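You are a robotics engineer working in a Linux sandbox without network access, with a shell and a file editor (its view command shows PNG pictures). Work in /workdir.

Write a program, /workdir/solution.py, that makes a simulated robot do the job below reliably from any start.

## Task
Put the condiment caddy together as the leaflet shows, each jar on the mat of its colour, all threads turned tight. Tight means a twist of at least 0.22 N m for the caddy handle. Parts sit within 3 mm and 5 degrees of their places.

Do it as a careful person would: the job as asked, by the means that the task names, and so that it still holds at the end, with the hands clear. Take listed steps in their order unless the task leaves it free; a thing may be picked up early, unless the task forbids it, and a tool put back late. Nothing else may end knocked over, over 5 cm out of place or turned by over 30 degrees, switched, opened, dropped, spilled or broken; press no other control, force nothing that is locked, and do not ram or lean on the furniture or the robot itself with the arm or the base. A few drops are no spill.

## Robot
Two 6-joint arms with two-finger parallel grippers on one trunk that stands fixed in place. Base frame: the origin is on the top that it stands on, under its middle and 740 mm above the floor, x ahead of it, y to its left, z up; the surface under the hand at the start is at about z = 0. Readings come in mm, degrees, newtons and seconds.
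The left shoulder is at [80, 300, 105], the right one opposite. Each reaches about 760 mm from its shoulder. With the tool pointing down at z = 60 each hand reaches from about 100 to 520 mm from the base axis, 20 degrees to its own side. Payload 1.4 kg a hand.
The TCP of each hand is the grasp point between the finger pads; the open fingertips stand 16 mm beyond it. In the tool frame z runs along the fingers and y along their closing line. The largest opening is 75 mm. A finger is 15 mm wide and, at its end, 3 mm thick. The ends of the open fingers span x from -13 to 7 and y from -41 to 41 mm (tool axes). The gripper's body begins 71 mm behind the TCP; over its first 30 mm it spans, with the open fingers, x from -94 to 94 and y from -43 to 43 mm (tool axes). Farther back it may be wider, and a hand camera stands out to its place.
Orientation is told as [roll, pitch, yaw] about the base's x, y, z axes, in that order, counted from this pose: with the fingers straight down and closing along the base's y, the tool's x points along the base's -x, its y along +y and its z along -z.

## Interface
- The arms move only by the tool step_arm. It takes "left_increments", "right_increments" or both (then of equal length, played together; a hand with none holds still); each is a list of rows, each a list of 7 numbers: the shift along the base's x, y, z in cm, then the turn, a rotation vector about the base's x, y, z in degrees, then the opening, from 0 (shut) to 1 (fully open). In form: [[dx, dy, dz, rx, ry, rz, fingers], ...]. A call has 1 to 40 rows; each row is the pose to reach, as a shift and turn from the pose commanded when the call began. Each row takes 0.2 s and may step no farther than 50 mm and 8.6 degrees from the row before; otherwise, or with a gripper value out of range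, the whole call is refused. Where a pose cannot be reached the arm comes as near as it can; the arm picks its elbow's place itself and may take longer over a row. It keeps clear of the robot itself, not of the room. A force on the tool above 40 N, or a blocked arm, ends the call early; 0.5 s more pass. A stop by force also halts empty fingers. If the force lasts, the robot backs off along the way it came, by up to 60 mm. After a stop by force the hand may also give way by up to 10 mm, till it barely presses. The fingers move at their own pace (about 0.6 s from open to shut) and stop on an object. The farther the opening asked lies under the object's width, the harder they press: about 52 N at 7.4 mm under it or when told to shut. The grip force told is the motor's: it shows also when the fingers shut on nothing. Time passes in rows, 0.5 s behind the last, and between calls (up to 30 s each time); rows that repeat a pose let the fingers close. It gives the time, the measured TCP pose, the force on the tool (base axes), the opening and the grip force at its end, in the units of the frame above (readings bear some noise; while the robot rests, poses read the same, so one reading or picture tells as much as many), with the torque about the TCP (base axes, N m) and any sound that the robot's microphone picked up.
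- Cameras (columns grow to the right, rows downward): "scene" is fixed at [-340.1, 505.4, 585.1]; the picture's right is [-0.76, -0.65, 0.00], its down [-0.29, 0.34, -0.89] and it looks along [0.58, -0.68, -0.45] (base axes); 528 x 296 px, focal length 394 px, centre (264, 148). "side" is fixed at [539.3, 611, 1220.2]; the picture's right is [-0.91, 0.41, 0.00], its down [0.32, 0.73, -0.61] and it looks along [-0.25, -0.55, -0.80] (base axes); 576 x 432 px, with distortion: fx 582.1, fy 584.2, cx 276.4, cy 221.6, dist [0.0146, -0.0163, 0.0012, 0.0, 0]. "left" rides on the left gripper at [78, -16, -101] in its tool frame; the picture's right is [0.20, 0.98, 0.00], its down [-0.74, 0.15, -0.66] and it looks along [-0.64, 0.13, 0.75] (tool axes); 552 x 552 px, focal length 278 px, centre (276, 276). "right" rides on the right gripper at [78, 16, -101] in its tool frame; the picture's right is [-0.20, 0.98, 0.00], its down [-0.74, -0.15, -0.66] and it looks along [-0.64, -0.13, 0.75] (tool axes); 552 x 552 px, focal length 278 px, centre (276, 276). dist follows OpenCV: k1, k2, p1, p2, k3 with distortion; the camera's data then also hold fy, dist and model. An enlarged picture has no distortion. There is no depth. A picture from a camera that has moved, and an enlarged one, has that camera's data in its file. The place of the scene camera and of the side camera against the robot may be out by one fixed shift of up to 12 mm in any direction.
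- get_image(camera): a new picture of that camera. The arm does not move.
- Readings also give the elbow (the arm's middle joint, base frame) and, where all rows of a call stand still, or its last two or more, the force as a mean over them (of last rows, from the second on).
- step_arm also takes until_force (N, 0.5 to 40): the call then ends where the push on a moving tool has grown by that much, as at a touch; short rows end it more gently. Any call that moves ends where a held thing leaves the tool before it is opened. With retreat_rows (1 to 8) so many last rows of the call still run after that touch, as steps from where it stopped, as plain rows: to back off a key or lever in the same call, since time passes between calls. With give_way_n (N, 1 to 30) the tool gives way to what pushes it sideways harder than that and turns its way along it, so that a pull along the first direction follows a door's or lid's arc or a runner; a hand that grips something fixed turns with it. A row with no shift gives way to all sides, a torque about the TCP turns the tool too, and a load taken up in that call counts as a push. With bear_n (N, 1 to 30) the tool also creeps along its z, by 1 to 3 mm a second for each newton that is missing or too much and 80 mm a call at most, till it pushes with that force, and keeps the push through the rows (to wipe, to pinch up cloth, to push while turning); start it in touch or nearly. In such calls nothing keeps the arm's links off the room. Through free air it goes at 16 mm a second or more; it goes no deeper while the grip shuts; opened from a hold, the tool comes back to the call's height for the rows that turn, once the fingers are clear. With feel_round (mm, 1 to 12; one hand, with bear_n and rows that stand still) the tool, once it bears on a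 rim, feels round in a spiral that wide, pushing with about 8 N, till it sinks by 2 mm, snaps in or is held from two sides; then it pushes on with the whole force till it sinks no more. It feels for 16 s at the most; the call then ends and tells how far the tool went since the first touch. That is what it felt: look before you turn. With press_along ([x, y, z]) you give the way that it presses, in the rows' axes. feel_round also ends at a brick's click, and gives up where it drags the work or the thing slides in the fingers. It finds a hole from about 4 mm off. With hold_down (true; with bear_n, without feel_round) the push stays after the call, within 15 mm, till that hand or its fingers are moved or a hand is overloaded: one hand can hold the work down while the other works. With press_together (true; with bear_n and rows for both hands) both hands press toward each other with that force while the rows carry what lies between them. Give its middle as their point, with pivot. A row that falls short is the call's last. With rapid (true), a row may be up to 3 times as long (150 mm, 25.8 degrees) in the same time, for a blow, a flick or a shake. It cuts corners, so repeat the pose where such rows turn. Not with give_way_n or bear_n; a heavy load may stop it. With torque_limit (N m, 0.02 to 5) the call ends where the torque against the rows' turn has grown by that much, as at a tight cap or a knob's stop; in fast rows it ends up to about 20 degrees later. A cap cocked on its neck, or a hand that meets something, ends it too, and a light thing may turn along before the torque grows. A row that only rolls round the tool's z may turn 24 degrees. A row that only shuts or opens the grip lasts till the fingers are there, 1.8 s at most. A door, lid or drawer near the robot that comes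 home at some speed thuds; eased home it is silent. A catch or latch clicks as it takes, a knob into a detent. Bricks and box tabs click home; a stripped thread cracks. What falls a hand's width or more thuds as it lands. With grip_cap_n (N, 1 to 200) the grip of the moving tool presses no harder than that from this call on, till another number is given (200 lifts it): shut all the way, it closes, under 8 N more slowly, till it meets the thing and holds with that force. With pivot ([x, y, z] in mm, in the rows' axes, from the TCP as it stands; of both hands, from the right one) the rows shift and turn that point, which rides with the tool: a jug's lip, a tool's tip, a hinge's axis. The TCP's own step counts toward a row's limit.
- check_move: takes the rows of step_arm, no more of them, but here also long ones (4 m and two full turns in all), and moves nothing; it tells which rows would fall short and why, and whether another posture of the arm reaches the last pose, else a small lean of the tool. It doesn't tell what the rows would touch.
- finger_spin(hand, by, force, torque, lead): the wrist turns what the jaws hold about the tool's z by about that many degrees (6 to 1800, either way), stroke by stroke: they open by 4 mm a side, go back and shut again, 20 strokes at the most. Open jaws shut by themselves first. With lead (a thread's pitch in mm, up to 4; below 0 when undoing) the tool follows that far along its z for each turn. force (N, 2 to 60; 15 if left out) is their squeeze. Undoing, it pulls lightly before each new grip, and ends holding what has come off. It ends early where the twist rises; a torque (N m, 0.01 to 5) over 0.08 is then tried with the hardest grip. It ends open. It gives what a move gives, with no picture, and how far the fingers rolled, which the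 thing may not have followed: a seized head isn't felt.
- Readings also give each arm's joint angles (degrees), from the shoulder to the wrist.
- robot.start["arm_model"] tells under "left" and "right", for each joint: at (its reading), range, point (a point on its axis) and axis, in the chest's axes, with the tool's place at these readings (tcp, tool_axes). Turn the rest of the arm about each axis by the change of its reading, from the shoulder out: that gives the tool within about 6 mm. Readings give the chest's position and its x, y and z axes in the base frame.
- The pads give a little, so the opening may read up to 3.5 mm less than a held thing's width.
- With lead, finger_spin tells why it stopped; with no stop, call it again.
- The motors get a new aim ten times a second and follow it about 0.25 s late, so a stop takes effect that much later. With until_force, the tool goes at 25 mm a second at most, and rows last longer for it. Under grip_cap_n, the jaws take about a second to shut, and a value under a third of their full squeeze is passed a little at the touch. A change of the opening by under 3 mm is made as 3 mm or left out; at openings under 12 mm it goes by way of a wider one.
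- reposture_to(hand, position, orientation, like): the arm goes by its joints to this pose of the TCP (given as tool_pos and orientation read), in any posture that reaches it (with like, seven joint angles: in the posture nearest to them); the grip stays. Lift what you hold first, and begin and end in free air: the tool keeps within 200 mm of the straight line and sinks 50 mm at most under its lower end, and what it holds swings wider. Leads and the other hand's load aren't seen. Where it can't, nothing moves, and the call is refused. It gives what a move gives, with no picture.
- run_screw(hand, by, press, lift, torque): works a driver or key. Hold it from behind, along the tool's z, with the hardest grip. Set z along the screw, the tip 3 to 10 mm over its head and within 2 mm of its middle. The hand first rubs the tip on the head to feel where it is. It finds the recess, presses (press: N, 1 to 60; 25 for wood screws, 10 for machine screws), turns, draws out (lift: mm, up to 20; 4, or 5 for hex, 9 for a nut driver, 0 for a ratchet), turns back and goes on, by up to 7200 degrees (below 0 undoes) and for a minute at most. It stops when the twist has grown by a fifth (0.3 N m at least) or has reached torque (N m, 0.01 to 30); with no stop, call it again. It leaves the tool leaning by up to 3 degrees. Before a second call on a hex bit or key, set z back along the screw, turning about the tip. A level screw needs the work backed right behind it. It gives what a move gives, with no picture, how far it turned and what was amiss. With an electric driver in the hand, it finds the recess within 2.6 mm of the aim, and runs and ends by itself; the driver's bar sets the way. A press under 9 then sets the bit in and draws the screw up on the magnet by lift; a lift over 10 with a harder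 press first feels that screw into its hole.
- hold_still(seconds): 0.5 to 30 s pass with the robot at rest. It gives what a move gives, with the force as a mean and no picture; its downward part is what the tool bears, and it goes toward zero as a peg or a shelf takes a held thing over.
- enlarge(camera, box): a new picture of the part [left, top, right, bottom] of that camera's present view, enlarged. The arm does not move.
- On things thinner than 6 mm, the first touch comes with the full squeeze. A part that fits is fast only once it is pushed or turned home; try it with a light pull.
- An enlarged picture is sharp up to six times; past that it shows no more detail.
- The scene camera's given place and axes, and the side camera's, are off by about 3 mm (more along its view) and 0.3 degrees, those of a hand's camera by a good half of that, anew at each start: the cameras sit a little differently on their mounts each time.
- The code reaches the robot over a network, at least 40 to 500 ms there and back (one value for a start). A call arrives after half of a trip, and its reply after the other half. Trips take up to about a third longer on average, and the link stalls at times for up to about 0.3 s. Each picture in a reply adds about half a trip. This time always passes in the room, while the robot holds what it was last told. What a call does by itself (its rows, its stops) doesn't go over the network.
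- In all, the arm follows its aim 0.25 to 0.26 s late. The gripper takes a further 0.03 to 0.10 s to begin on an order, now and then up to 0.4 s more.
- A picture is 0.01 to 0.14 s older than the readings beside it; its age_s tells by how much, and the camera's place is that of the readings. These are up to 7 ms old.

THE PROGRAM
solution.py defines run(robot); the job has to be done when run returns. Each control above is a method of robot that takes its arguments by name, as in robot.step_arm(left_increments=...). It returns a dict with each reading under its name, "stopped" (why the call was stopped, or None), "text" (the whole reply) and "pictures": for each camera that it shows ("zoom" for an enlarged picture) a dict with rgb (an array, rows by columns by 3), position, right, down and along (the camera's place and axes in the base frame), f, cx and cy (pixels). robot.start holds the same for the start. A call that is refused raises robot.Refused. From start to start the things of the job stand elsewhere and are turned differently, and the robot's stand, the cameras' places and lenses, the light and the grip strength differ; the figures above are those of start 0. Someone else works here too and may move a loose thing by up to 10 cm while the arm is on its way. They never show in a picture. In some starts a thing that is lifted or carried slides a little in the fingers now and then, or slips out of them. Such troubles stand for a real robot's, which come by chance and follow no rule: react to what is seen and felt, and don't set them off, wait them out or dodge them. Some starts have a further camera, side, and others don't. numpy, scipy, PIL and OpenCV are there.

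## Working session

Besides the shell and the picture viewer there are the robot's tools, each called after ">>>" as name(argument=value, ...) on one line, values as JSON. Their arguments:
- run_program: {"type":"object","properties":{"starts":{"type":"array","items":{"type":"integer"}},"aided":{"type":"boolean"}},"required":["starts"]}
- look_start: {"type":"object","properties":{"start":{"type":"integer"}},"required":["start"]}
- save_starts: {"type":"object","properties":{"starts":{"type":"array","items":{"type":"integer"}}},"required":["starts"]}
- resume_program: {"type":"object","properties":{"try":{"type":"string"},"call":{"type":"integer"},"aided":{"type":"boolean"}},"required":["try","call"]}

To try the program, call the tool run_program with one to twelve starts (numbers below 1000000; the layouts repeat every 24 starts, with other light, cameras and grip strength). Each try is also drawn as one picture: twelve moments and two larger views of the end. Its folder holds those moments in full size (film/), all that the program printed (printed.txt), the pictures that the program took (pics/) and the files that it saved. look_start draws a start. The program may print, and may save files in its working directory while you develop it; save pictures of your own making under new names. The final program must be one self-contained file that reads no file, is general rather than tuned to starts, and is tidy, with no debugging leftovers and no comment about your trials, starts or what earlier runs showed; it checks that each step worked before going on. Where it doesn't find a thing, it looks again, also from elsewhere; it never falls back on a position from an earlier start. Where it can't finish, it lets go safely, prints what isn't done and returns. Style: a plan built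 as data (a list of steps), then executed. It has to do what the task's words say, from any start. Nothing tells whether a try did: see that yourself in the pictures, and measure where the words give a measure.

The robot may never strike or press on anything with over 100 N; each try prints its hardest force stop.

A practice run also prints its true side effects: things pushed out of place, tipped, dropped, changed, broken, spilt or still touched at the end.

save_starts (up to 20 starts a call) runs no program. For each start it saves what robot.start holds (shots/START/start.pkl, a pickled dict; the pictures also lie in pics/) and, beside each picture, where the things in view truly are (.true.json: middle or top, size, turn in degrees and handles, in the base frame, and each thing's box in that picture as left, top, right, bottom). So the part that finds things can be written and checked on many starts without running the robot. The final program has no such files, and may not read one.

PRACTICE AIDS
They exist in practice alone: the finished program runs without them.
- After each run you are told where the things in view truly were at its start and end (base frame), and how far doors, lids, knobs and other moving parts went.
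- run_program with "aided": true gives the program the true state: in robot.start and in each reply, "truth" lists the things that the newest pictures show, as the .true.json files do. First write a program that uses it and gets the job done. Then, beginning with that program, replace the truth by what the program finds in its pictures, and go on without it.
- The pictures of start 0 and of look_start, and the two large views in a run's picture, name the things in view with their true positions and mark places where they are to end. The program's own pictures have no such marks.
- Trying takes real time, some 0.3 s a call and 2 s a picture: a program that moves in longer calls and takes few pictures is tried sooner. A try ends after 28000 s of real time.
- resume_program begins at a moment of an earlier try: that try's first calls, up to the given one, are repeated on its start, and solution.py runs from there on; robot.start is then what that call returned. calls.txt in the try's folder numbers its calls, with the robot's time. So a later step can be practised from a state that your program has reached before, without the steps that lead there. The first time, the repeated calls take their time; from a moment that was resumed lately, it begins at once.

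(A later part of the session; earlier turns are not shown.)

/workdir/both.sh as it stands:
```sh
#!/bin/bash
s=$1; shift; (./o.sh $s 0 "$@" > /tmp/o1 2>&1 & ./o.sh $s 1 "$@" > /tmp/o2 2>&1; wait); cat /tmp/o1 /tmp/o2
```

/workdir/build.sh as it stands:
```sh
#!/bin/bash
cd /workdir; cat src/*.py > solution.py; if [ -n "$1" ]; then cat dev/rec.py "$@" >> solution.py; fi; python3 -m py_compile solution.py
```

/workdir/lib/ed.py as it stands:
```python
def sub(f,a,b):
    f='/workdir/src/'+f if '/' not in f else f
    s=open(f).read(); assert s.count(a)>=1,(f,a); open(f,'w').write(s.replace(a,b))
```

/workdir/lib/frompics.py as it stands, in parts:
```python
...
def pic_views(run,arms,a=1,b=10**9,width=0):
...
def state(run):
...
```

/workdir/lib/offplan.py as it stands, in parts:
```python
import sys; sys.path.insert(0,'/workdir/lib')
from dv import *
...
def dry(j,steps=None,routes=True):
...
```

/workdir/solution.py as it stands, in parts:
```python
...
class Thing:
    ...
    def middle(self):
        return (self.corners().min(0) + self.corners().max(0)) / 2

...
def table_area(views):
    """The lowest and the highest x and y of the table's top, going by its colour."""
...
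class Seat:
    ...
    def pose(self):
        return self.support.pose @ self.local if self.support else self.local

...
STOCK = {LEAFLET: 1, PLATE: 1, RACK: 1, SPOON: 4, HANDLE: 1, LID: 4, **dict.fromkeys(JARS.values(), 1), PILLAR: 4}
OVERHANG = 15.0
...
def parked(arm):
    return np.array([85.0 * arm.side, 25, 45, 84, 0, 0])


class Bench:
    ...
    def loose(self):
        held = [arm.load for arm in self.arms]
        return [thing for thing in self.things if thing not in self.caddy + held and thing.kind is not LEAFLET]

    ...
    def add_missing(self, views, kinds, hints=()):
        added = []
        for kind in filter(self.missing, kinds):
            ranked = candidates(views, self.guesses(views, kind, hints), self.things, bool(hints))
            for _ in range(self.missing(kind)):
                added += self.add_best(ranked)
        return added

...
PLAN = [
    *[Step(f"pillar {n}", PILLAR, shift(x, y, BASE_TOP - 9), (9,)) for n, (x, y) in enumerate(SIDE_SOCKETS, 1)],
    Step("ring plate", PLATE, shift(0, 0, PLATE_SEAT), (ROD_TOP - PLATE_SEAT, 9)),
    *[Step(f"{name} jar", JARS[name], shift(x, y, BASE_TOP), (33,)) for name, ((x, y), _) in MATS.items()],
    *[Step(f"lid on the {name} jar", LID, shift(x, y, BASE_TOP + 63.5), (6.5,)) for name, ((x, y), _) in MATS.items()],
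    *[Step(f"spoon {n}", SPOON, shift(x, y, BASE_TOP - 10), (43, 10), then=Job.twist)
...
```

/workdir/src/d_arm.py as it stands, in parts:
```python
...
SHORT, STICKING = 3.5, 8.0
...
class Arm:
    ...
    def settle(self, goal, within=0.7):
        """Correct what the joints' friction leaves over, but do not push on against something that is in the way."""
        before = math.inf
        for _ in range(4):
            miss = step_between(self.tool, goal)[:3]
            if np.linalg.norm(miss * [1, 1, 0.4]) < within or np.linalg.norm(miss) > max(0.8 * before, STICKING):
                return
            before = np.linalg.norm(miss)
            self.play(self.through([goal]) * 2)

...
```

>>> resume_program(try="034_start15", call=260, aided=true)

```text
start 15: the program ran to its end; ended at 1151 s after 101 calls; force stops 0; side effects: none; picture: runs/036_start15/film.png
truly, at the start (base frame, mm): caddy base middle [340.0, -240.0, 42.0], turned -90.0 degrees; ring plate middle [518.0, 29.0, 12.0], turned -176.0 degrees; brass pillar middle [394.0, -111.0, 22.0], turned 50.0 degrees; condiment spoon middle [404.0, -420.0, 69.0], turned -90.0 degrees; chilli flake jar middle [121.0, -492.0, 35.0], turned -120.0 degrees; jar lid middle [122.0, -627.0, 15.0], turned 164.0 degrees; brass pillar middle [296.0, -511.0, 22.0], turned 156.0 degrees; condiment spoon middle [404.0, -462.0, 69.0], turned -90.0 degrees; sugar jar middle [148.0, -91.0, 35.0], turned -90.0 degrees; jar lid middle [435.0, 208.0, 15.0], turned 173.0 degrees; brass pillar middle [357.0, -371.0, 22.0], turned -70.0 degrees; condiment spoon middle [404.0, -504.0, 69.0], turned -90.0 degrees; fish sauce jar middle [230.0, -66.0, 35.0], turned -134.0 degrees; jar lid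 middle [153.0, 211.0, 15.0], turned 78.0 degrees; brass pillar middle [434.0, -481.0, 22.0], turned 120.0 degrees; condiment spoon middle [404.0, -546.0, 69.0], turned -90.0 degrees
truly, at the end (base frame, mm): caddy base middle [340.0, -240.0, 42.0], turned -90.0 degrees; ring plate middle [518.0, 29.0, 12.0], turned -176.0 degrees; brass pillar middle [339.0, -158.0, 35.0], turned 120.0 degrees; condiment spoon middle [404.0, -420.0, 69.0], turned -90.0 degrees; chilli flake jar middle [121.0, -492.0, 35.0], turned -120.0 degrees; jar lid middle [122.0, -627.0, 15.0], turned 164.0 degrees; brass pillar middle [340.0, -322.0, 35.0], turned -159.0 degrees; condiment spoon middle [404.0, -462.0, 69.0], turned -90.0 degrees; sugar jar middle [148.0, -91.0, 35.0], turned -90.0 degrees; jar lid middle [435.0, 208.0, 15.0], turned 173.0 degrees; brass pillar middle [257.0, -241.0, 35.0], turned -63.0 degrees; condiment spoon middle [404.0, -504.0, 69.0], turned -90.0 degrees; fish sauce jar middle [230.0, -66.0, 35.0], turned -134.0 degrees; jar lid middle [153.0, 211.0, 15.0], turned 78.0 degrees; brass pillar middle [422.0, -239.0, 35.0], turned 166.0 degrees; condiment spoon middle [404.0, -546.0, 69.0], turned -90.0 degrees
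[274] PILLAR [array([-111.8,   10.3,    9.1])]
[300] PILLAR [array([-110.4,   26.7,    9.1])]
[361] END real 803 calls 443 cpu 358 sim 1151
```

```bash
cd /workdir; cut -c1-200 runs/036_start15/log.txt | grep -v "cand\|shown" | sed -n '1,110p'
```

```text
[261]     r 10 rows  at [ 355.4 -203.2  224.2] miss [ 1.3 -0.3  3.   0.3  0.2 -0.2] F [-1.5 -0.2 -2.4] T [-1. -2. -2.] w0.0 
[263]     r 15 rows  at [ 290.8 -173.   213. ] miss [-0.1  1.6 -1.2 -0.  -0.2  0.3] F [0.2 0.4 0.5] T [-4.  1.  1.] w0.0 
[265]     r 15 rows  at [ 302.6 -105.9  221.5] miss [ 1.1  0.2  0.3 -0.3  0.5 -0.2] F [1.3 0.2 1.2] T [-1.  0.  0.] w0.0 
[267]     r 6 rows  at [ 321.  -199.4  218.9] miss [-0.8 -1.8  1.1  0.1  0.1 -0.5] F [ 2.2 -0.6  2.5] T [-5.  7. -2.] w0.0 
[269]     r 25 rows  at [ 352.4 -141.2  129.3] miss [-0.   2.7 -0.2 -0.1 -0.9 -0.2] F [3.8 2.4 1.8] T [-3.  1. -5.] w0.0 
[271]     r 12 rows  at [ 325.8 -141.8  127.1] miss [-0.3 -0.3 -0.6 -0.2 -0.1  0. ] F [0.9 0.1 0.5] T [1. 3. 3.] w0.0 
[273]     r 12 rows  at [ 336.6 -117.3  130.7] miss [ 0.2 -0.2  1.2 -0.5  0.3  0.1] F [-0.4  0.  -1. ] T [ 1. -2.  3.] w0.0 
[274] stock 4 views; missing [] gone []
[274]    + pillar [ 349.6 -128.1    8.8] 171 90 err [ 0.6 -0.1 -0.2] tilt 90
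[274] PILLAR [array([-111.8,   10.3,    9.1])]
[274] SNAP again t=862
[275]     r 20 rows  at [  92.3 -707.6  243.3] miss [ 3.4 -1.5 -3.  -0.1 -0.1  0. ] F [-0.4  2.6 -1.9] T [ 0.  2. -1.] w0.0 
[276]     l 29 rows  at [ 309.4 -125.7   76. ] miss [-0.9 -0.7 -0.8  0.1  0.1  0. ] F [ 1.  -3.8  1.9] T [4. 2. 4.] w0.0 
[277]     l 4 rows  at [ 309.2 -124.9   49.2] miss [-1.1  0.1  2.4 -0.3 -0.2 -0.1] F [0.3 0.1 0.9] T [5. 0. 1.] w0.0 
[278]     l 2 rows  at [ 310.  -124.3   44.2] miss [-0.3  0.6 -2.6  0.2  0.1 -0. ] F [-2.  2.  0.] T [-2. -2.  0.] w0.0 
[279]     l 2 rows  at [ 311.3 -126.8   47. ] miss [ 1.  -1.8  0.1 -0.  -0.1 -0. ] F [ 0.4 -1.1  1. ] T [0. 1. 3.] w0.0 
[280]     l 2 rows  at [ 310.2 -122.5   44.9] miss [-0.1  2.4 -2.   0.2  0.3  0.3] F [ 0.5 -0.4 -0.7] T [-2. -3.  0.] w0.0 
[281]     l 2 rows  at [ 311.5 -127.    51.8] miss [ 1.2 -2.1  5.  -0.4 -0.2 -0.1] F [ 1.4 -2.1  1.1] T [2. 2. 2.] w0.0 
[282]     l 10 rows {'until_force': 12.0} at [ 309.9 -124.8   16.3] miss [-0.4  0.1 -0.5 -0.2  0.  -0.1] F [ 0.  -0.7  0.9] T [ 5. -2.  2.] w0.0 
[283] TRUTHMOVE brass pillar [ 365. -129.    9.] 90
[283]     l 20 rows {'until_force': 12.0} at [ 392.9 -101.7   19. ] miss [ 0.6  0.9  0.2  0.4 -0.1  0.4] F [ 0.4 -1.3  1.5] T [-2.  8.  2.] w0.0 
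[284]     l 3 rows  at [ 386.7 -103.1   22.7] miss [-0.3  0.1 -1.3  0.1  0.1 -0.3] F [ 2.9 -4.6  0.2] T [ 1.  5. -5.] w0.0 
[285]     l 6 rows  at [ 386.2 -102.7   80.4] miss [-0.5  0.4 -2.3  0.3  0.2  0. ] F [-0.7  0.8 -0.9] T [-3. -1. -3.] w0.0 
[286]     l 29 rows  at [ 99.8 688.3 239.6] miss [-1.3 -1.4 -0.1 -0.8 -0.5 -0.1] F [ 0.  -3.2 -4.6] T [ 0. -2.  3.] w0.0 
[287]     r 30 rows  at [ 351.7 -203.6  222.5] miss [-3.6  0.1  1.3  0.1  0.2 -0.2] F [ 1.2 -0.1  0.6] T [1. 5. 2.] w0.0 
[289]     r 15 rows  at [ 292.5 -175.   215.6] miss [ 0.1  0.   1.4 -0.5  0.1  0. ] F [0.9 1.3 0. ] T [2. 3. 0.] w0.0 
[291]     r 15 rows  at [ 302.4 -107.1  221.1] miss [-0.8 -0.5 -0.1 -0.4  0.3  0.2] F [3.8 0.4 3.2] T [-3.  6.  3.] w0.0 
[293]     r 6 rows  at [ 322.3 -198.3  219.3] miss [-0.8 -0.   1.5 -0.2  0.1 -0.6] F [-1.3  1.1 -1.2] T [-6. -2. -5.] w0.0 
[295]     r 25 rows  at [ 370.7 -144.1  128.7] miss [ 2.2  0.8 -0.8 -0.7 -0.8  0.1] F [0.7 0.3 1. ] T [-2. -1.  0.] w0.0 
[297]     r 12 rows  at [ 342.6 -142.3  128.3] miss [ 0.5 -0.6  0.7 -0.4 -0.5 -0.5] F [2.4 1.8 1.3] T [0. 6. 2.] w0.0 
[299]     r 12 rows  at [ 352.5 -116.6  130.3] miss [-0.6  1.   0.7 -0.2 -0.   0.6] F [-1.2 -0.8 -1. ] T [2. 1. 2.] w0.0 
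[300] stock 4 views; missing [] gone []
[300]    + pillar [ 365.6 -128.8    9.4] -84 88 err [0.6 0.2 0.4] tilt 90
[300] PILLAR [array([-110.4,   26.7,    9.1])]
[300] SNAP again t=974
[300] SNAP pillar 4 t=974
[300] CARRY pillar 4  l 17.8 [ 344. -126.] [520. -43.  40.   0.] [341.  -6.  -5.  -2.] spot [283.  46.]
[301]     r 20 rows  at [  90.3 -709.1  245.6] miss [ 1.4 -3.  -0.6 -0.7  0.1 -0.7] F [ 0.3  4.1 -3.8] T [-1.  0. -5.] w0.0 
[302]     l 29 rows  at [ 364.2 -123.9   77.2] miss [-2.5 -4.2 -0.8 -0.2  0.1  0. ] F [ 1.9 -1.3  0.6] T [ 3.  1. -3.] w57.4 
[303]   fit#0 pillar  q0.91 moved [-0.6 -0.7 -0.3 -0.1  0.   2.6] at [ 343.1 -126.8    8.2] err [0.  0.5 0.1] tilt 90
[304]     l 5 rows  at [ 365.7 -117.8   48.6] miss [-0.   1.6  0.8  0.1 -0.1 -0.1] F [ 1.8 -1.6  1.4] T [ 2.  2. -2.] w57.4 
[305]     l 9 rows {'until_force': 12.0} at [ 366.  -120.3   21.5] miss [ 0.3 -1.   3.7 -0.3 -0.4 -0. ] F [ 0.1 -0.4  0.1] T [-2.  1.  0.] w57.4 
[306]   fit#1 pillar  q0.85 moved [ 0.4 -0.3 -0.8 -0.1  0.1  3. ] at [ 343.5 -127.1    7.4] err [ 0.5  1.3 -0.8] tilt 90
[307]     l 2 rows  at [ 365.3 -118.6   13.6] miss [-0.4 -0.1 -3.3  0.   0.6 -0. ] F [ 1.5 -1.6  0. ] T [ 4.  2. -2.] w57.4 
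[308]     l 2 rows  at [ 366.3 -118.    13.7] miss [ 1.   0.6  0.1 -0.  -0.2  0.2] F [-0.6  0.  -0.3] T [-3. -3. -3.] w43.1 
[309]     l 6 rows  at [ 364.6 -115.1   37.7] miss [-1.7  2.8 -3.9  0.8  0.8 -0. ] F [ 1.1 -0.7 -0.8] T [-6.  0.  2.] w43.1 
[310]   fit#2 pillar held q0.88 moved [ 0.1  0.   0.1 -0.  -0.   0.7] at [ 341.6 -124.5   31.7] err [0.5 2.2 0.3] tilt 89 | STEADY [ 0.1 -0.2  0.  -0.  -0.   0.5] err [0.5 2.2 0.2] tilt 89
[311] TRUTHMOVE brass pillar [301.  55.  40.] 84
[311]     l 17 rows  at [300.2  59.   51.8] miss [ 1.4 -4.1  8.1 -0.4 -1.4 -0.7] F [ 2.5 -1.6  0.5] T [ 0.  7. -1.] w43.1 
[312]   fit#3 pillar held q0.94 moved [-0.  -0.2 -2.9 -0.1 -0.   0.5] at [284.   42.4  38. ] err [ 0.4  0.8 -0.7] tilt 84 | taken
[313]     l 6 rows  at [300.   64.9  28.2] miss [ 0.9  1.8 -2.4  0.2  0.1 -0.1] F [ 2.9 -4.1 -0.1] T [ 6.  4. -1.] w43.1 
[314]   fit#4 pillar held q0.95 moved [-0.   0.1  0.6  0.  -0.  -0. ] at [283.5  48.5  15.2] err [ 0.9  1.  -0.8] tilt 84 | STEADY [ 0.3 -0.1  0.  -0.  -0.   0.6] err [ 1.   0.9 -1.4] tilt 84
[315]     l 3 rows  at [298.4  63.3  26. ] miss [-0.5  0.2  0.5  0.1  0.1  0.1] F [0.7 0.  0.2] T [-2.  0. -2.] w43.1 
[316]     l 4 rows {'until_force': 12.0} at [298.8  63.   22. ] miss [-0.2 -0.1  2.5 -0.   0.   0.1] F [-0.5  0.4  2.6] T [-2. -5.  2.] w43.1 
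[316] SNAP put t=1040
[317]     l 2 rows  at [298.9  63.3  20.5] miss [ 0.1  0.3 -1.5 -0.1 -0.  -0.1] F [ 1.2 -0.4  1.1] T [ 1. -2.  0.] w57.2 
[318]     l 7 rows  at [298.   63.5  80.1] miss [-0.8  0.2 -2.   0.4  0.3 -0.2] F [ 0.  -1.3 -1.1] T [-5. -1.  1.] w57.2 
[319]   fit#5 pillar  q0.99 moved [-1.4  2.  -0.  -0.   0.  -3.8] at [281.2  48.5   9. ] err [-0.5  0.8 -0. ] tilt 90
[319] CARRY pillar 4  l 12.2 [281.  48.] [340.  78. -30.  -0.] [527. -22.  60.   0.] 
[320]     l 17 rows  at [307.2  66.4  77.2] miss [ 0.3  0.6  0.9  0.  -0.4 -0.2] F [-2.1 -0.1  0.1] T [ 4. -2. -3.] w31.2 
[321]   fit#6 pillar  q0.99 moved [ 0.4  1.2 -0.   0.  -0.  -0.6] at [281.7  49.7   9. ] err [ 0.   1.8 -0. ] tilt 90
[322]     l 5 rows  at [308.2  66.7  46.4] miss [ 0.7 -0.   0.   0.1 -0.1  0.3] F [ 0.1  0.1 -0.4] T [4. 6. 1.] w31.2 
[323]     l 9 rows {'until_force': 12.0} at [306.7  66.4  15.5] miss [-0.8 -0.4 -0.8 -0.   0.  -0.2] F [1.5 0.  0.3] T [ 5.  3. -3.] w31.2 
[324]   fit#7 pillar  q0.98 moved [ 0.1 -1.2  0.1  0.  -0.   0.5] at [281.8  48.4   9. ] err [0.  0.7 0. ] tilt 90
[325]     l 2 rows  at [306.1  66.3  14.8] miss [-0.6 -0.1 -0.7  0.1  0.3  0.1] F [-1.1 -0.7  0.3] T [0. 1. 0.] w16.9 
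[326]     l 6 rows  at [306.9  66.4  41.2] miss [ 0.8  0.1 -1.7  0.2  0.4 -0.1] F [-0.3  0.2 -1.2] T [-2. -3.  3.] w16.9 
[327]   fit#8 pillar held q0.99 moved [-0.3  0.2 -0.3  0.  -0.5  0.3] at [281.6  49.6  34.9] err [-0.2  1.   0. ] tilt 90 | STEADY [-0.  -0.  -0.   0.   0.   0.4] err [-0.   1.   0.4] tilt 90
[328] TRUTHMOVE brass pillar [ 336. -156.   67.] 179
[328]     l 27 rows  at [ 336.2 -148.7   73.4] miss [-1.5  2.9 -3.   0.9  0.8 -0.2] F [0.4 0.  1.3] T [9. 2. 4.] w16.9 
[329]   fit#9 pillar held q1.00 moved [ 0.  -0.5  0.5  0.1 -0.  -0. ] at [ 336.6 -154.1   43.6] err [ 0.9  1.6 -1.4] tilt 179 | taken
[329]   fit#10 base  q0.84 moved [ 1.9 -1.5 -1.8 -0.   0.2  0. ] at [ 341.6 -240.9   -1.5] err [ 1.6 -0.9 -2.1] tilt 0 yaw 0
[330]     l 5 rows  at [ 340.2 -153.6   56.9] miss [ 0.  -0.5 -1.2 -0.1  0.1 -0.3] F [0.5 0.  0.3] T [ 6.  0. -2.] w16.9 
[331]   fit#11 pillar held q0.99 moved [ 0.   0.  -0.   0.1 -0.   0. ] at [ 341.  -159.4   27.2] err [ 1.   1.6 -1.8] tilt 180 | STEADY [ 0.1  0.  -0.   0.  -0.1  0. ] err [ 1.   1.6 -1.8] tilt 180
[331]   fit#12 base  q0.82 moved [-0.3 -1.1  0.  -0.1  0.1 -0.3] at [ 341.2 -242.    -1.5] err [ 1.3 -1.9 -2.2] tilt 0 yaw 0
[332]     l 3 rows  at [ 340.4 -154.4   53.6] miss [ 0.  -0.3  0.6  0.  -0.1 -0. ] F [ 0.  -0.6  0.2] T [ 3.  1. -4.] w16.9 
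[333]     l 6 rows {'until_force': 12.0} at [ 340.1 -154.1   48.4] miss [-0.2  0.  10.5 -0.7 -0.  -0.3] F [-1.9  4.5  3.8] T [20. 10. -1.] w16.9 
[334]     l 5 rows {'until_force': 12.0} at [ 339.7 -155.5   47.3] miss [-0.6 -1.4  9.4 -1.2 -0.1 -0.4] F [-3.6  7.   6.5] T [23. 17. -2.] w16.9 
[335]     l 4 rows  at [ 339.7 -154.8   48.2] miss [-0.1 -3.2 -9.7  0.4 -0.4  0.1] F [-0.8  0.9 -0.4] T [-7. -3. -2.] w16.9 
[336]     l 2 rows  at [ 339.  -150.    48.7] miss [-0.9  1.6 -9.2  1.2  0.4  0.2] F [-0.5 -0.7 -1.3] T [-3.  0. -1.] w16.9 
[337]   fit#13 pillar held q0.97 moved [ 0.2 -0.1  0.1  0.2  1.2 -0. ] at [ 339.5 -154.9   18.9] err [ 1.8  1.3 -1.1] tilt 176 | STEADY [-0.  -0.   0.   0.  -0.2 -0. ] err [ 1.8  1.3 -1.1] tilt 176
[337]   fit#14 base  q0.76 moved [ 1.1 -1.   0.3  0.  -0.1  0.3] at [ 342.4 -243.    -1.1] err [ 2.4 -3.  -1.7] tilt 0 yaw 0
[338]     l 3 rows  at [ 341.5 -149.7   50.2] miss [ 0.9  3.  -3.2  0.8  0.4  0.1] F [ 0.4 -0.7 -1.3] T [ 3. -1.  0.] w16.9 
[339]     l 2 rows  at [ 340.8 -153.2   53.7] miss [ 0.2 -0.5  0.4 -0.1  0.   0.1] F [-0.1 -0.4 -1.2] T [3. 5. 0.] w16.9 
[340]     l 6 rows {'until_force': 12.0} at [ 340.3 -154.7   48.2] miss [-0.3 -2.   9.8 -1.3 -0.5 -0.2] F [-1.8  2.9  4.2] T [13.  5.  2.] w16.9 
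[341]     l 5 rows {'until_force': 12.0} at [ 340.7 -154.2   47.4] miss [ 0.1 -1.5  9.  -1.3 -0.6 -0.2] F [-3.1  3.8  5.1] T [10.  1.  4.] w16.9 
[342]     l 4 rows  at [ 341.8 -153.6   47. ] miss [  0.3   4.  -11.4   1.8   0.7   0.5] F [-5.   3.9 -0.3] T [ 1. -9.  4.] w16.9 
[343]     l 2 rows  at [ 341.5 -156.    50.1] miss [-0.   1.6 -8.2  1.1  0.3  0.3] F [ 0.2  0.1 -0.9] T [8. 1. 3.] w16.9 
[344]     l 2 rows  at [ 342.1 -159.6   58.7] miss [ 0.6 -2.   0.4 -0.5 -0.1 -0. ] F [-2.1  3.  -1.8] T [-1. -1.  2.] w16.9 
[345]   fit#15 pillar held q1.00 moved [0.  0.7 0.3 0.3 0.8 0. ] at [ 343.5 -165.1   29.4] err [ 1.4  0.8 -0.6] tilt 178 | STEADY [ 0.9  0.1  0.   0.  -0.3  0. ] err [ 1.4  0.7 -0.9] tilt 178
[345]   fit#16 base  q0.84 moved [-0.7 -0.3  0.  -0.   0.1 -0.1] at [ 341.6 -243.3   -1.1] err [ 1.6 -3.2 -1.8] tilt 0 yaw 0
[346]     l 3 rows  at [ 340.2 -159.2   56.8] miss [ 0.  -1.2  3.5 -0.3 -0.3 -0.1] F [ 2.3 -2.2 -0.6] T [ 3.  3. -5.] w16.9 
[347]     l 2 rows  at [ 341.1 -157.6   54.3] miss [ 0.9  0.4  0.9 -0.2  0.1  0.1] F [-0.3  1.   0.7] T [ 1. -5.  2.] w16.9 
[348]     l 2 rows  at [ 339.1 -156.9   50.3] miss [-1.1  1.1 -3.   0.2  0.4 -0. ] F [ 1.3 -1.6 -0.3] T [3. 4. 0.] w16.9 
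[349]     l 2 rows  at [ 339.  -157.4   50.6] miss [-1.2  0.6 -2.7  0.2  0.2 -0.1] F [-0.3  1.  -1.4] T [4. 2. 3.] w16.9 
[350]     l 2 rows  at [ 341.3 -158.9   54.7] miss [ 1.1 -0.9  1.4  0.2 -0.1  0.1] F [ 0.   0.3 -2.2] T [-1.  3.  1.] w16.9 
[351]     l 6 rows {'until_force': 12.0} at [ 342.2 -160.2   49.8] miss [ 2.  -2.3 11.5 -1.5 -1.1  0. ] F [0.4 0.7 1. ] T [6. 5. 1.] w16.9 
[352]     l 5 rows  at [ 336.6 -149.9   49.8] miss [-2.2  0.7 -8.5  0.7  0.5 -0.4] F [ 2.7 -2.6 -1. ] T [ -8.  -5. -10.] w16.9 
[353]     l 2 rows  at [ 338.3 -146.4   53.9] miss [-0.6  4.2 -4.4  0.9  0.6 -0.1] F [-0.7  1.1 -1.5] T [-4. -7.  1.] w16.9 
[354]     l 2 rows  at [ 339.6 -152.2   60.3] miss [ 0.7 -1.6  2.  -0.3 -0.2  0.5] F [ 0.9 -1.3 -1.4] T [ 5.  3. -1.] w16.9 
[355]   fit#17 pillar held q0.97 moved [ 0.4 -0.8  0.  -0.2 -0.6 -0. ] at [ 340.3 -158.8   30.8] err [-0.7 -0.5 -1.2] tilt 178 | STEADY [-1.  -0.2  0.  -0.   0.2 -0. ] err [-0.9 -0.  -1.3] tilt 178
[355]   fit#18 base  q0.84 moved [-2.3 -1.2  0.1 -0.1 -0.  -0.1] at [ 339.3 -244.5   -1. ] err [-0.7 -4.4 -1.7] tilt 0 yaw 0
[356]     l 4 rows  at [ 338.  -151.7   55.6] miss [ 0.4 -0.1  2.3 -0.2 -0.1 -0.1] F [-0.4  0.2  0.7] T [6. 1. 0.] w16.9 
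[357]     l 6 rows {'until_force': 12.0} at [ 336.9 -153.1   41.2] miss [-0.7 -1.5  2.9 -0.4 -0.3 -0.2] F [-2.3  2.  -0.6] T [-1.  0. -1.] w16.9 
[357] SNAP put t=1139
[358]     l 2 rows  at [ 337.  -153.1   41.3] miss [ 0.1 -0.   0.1  0.   0.  -0.1] F [-0.2  0.6  1. ] T [-1.  1. -1.] w31.0 
[359]     l 6 rows  at [ 336.7 -153.9   98.4] miss [-0.3 -0.8 -2.8 -0.2 -0.1 -0. ] F [-0.3  0.4 -1.1] T [-4. -4. -4.] w31.0 
[360]   fit#19 base  q0.90 moved [-0.4  3.3  0.2  0.2  0.1 -0. ] at [ 338.9 -241.2   -0.8] err [-1.1 -1.2 -1.5] tilt 0 yaw 0
[360]   fit#20 pillar  q0.91 moved [-0.   1.4  0.   0.  -0.   0. ] at [ 338.9 -161.    11.7] err [-0.1 -3.  -1.3] tilt 180
[361]     l 31 rows  at [100.2 690.4 242.7] miss [-0.9  0.8  3.1  0.1  0.2 -0.2] F [-0.5 -3.6 -3.6] T [3. 0. 1.] w31.0 
[361] END real 803 calls 443 cpu 358 sim 1151
```

```bash
cd /workdir && cat > /tmp/e.py <<'E'
import sys; sys.path.insert(0,'/workdir/lib')
from ed import sub
sub('d_arm.py','''but do not push on against something that is in the way."""''','''but do not keep pushing down on something in the way."""''')
sub('d_arm.py','''or np.linalg.norm(miss) > max(0.8 * before, STICKING):
                return
            before = np.linalg.norm(miss)
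''','''or -miss[2] > max(0.8 * before, STICKING):
                return
            before = abs(miss[2])
''')
E
python3 /tmp/e.py; ./build.sh; awk 'length>120{print FILENAME": "FNR}' src/*; python3 -m pyflakes solution.py 2>&1 | head; grep -n "TABLE_AREA" -r src; sed -i 's/            except Trouble as e: print(.  !!.,step.text,e); break/&\n            if not c.arm: print("  !! no hand",step.text); break/' lib/offplan.py; cat > lib/chk.py <<'E'
from frompics import *
s=['14','17'][int(sys.argv[1])]; run=f'034_start{s}'; j=state(run)
V=pic_views(run,j.arms,1,90)[:32]
for a in j.arms: a.q=parked(a)
old=j.things; j.area=table_area(V[:20])+[[-OVERHANG],[OVERHANG]]; j.things=[old[0]]; t=time.time()
A=j.add_missing(V,STOCK); print(s,j.area.tolist(),'%.0fs'%(time.time()-t),[(t.kind.name[:5],round(m,2),round(min(np.linalg.norm(o.middle()-t.middle()) for o in old if o.kind is t.kind))) for m,t,_ in A])
for st in PLAN[:-1]:
    t=[x for x in j.loose() if x.kind is st.kind][0]; t.pose=j.caddy[0].pose@st.seat; j.caddy.append(t)
dry(j,PLAN[-1:])
E
T=200 ./both.sh lib/chk.py
```

```text
python3.13: No module named pyflakes
14 [[-85.0, -870.0], [740.0, 385.0]] 125s [('leafl', 0.35, 2), ('ring ', 0.63, 0), ('rack', 0.59, 0), ('spoon', 0.6, 0), ('spoon', 0.53, 0), ('spoon', 0.51, 0), ('spoon', 0.43, 0), ('handl', 0.71, 0), ('lid', 0.75, 0), ('lid', 0.75, 0), ('lid', 0.69, 0), ('lid', 0.69, 0), ('green', 0.51, 0), ('brown', 0.58, 0), ('red j', 0.44, 1), ('white', 0.65, 3), ('pilla', 0.68, 0), ('pilla', 0.67, 0), ('pilla', 0.64, 1), ('pilla', 0.59, 0)]
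   handle           r 13.3 [ 172. -116.   20.] [ 424. -102.  -66.] spot [330.  30.] 31.3s 3.4s 
   handle           r 3.0 [422.  -6.  30.] [212.  -0.  30.]  0.2s 0.5s 
  total 35s
17 [[-85.0, -870.0], [735.0, 385.0]] 126s [('leafl', 0.36, 0), ('ring ', 0.67, 0), ('rack', 0.62, 0), ('spoon', 0.59, 0), ('spoon', 0.58, 0), ('spoon', 0.57, 0), ('spoon', 0.45, 0), ('handl', 0.67, 0), ('lid', 0.75, 0), ('lid', 0.75, 0), ('lid', 0.74, 0), ('lid', 0.74, 0), ('green', 0.43, 0), ('brown', 0.51, 0), ('red j', 0.45, 0), ('white', 0.61, 0), ('pilla', 0.69, 0), ('pilla', 0.62, 0), ('pilla', 0.61, 0), ('pilla', 0.59, 0)]
   handle           r 13.1 [435. -90.  25.] [381. 103. -61.] spot [360. -60.] 21.9s 3.4s 
   handle           r 3.1 [380.   6.  30.] [232.  -8.  30.]  0.3s 0.7s 
  total 26s
```

```bash
cd /workdir && ./build.sh && mkdir -p bak/src13 && cp src/* bak/src13/ && cp solution.py bak/solution13.py && grep -c "dev only" solution.py
```

```text
0
```

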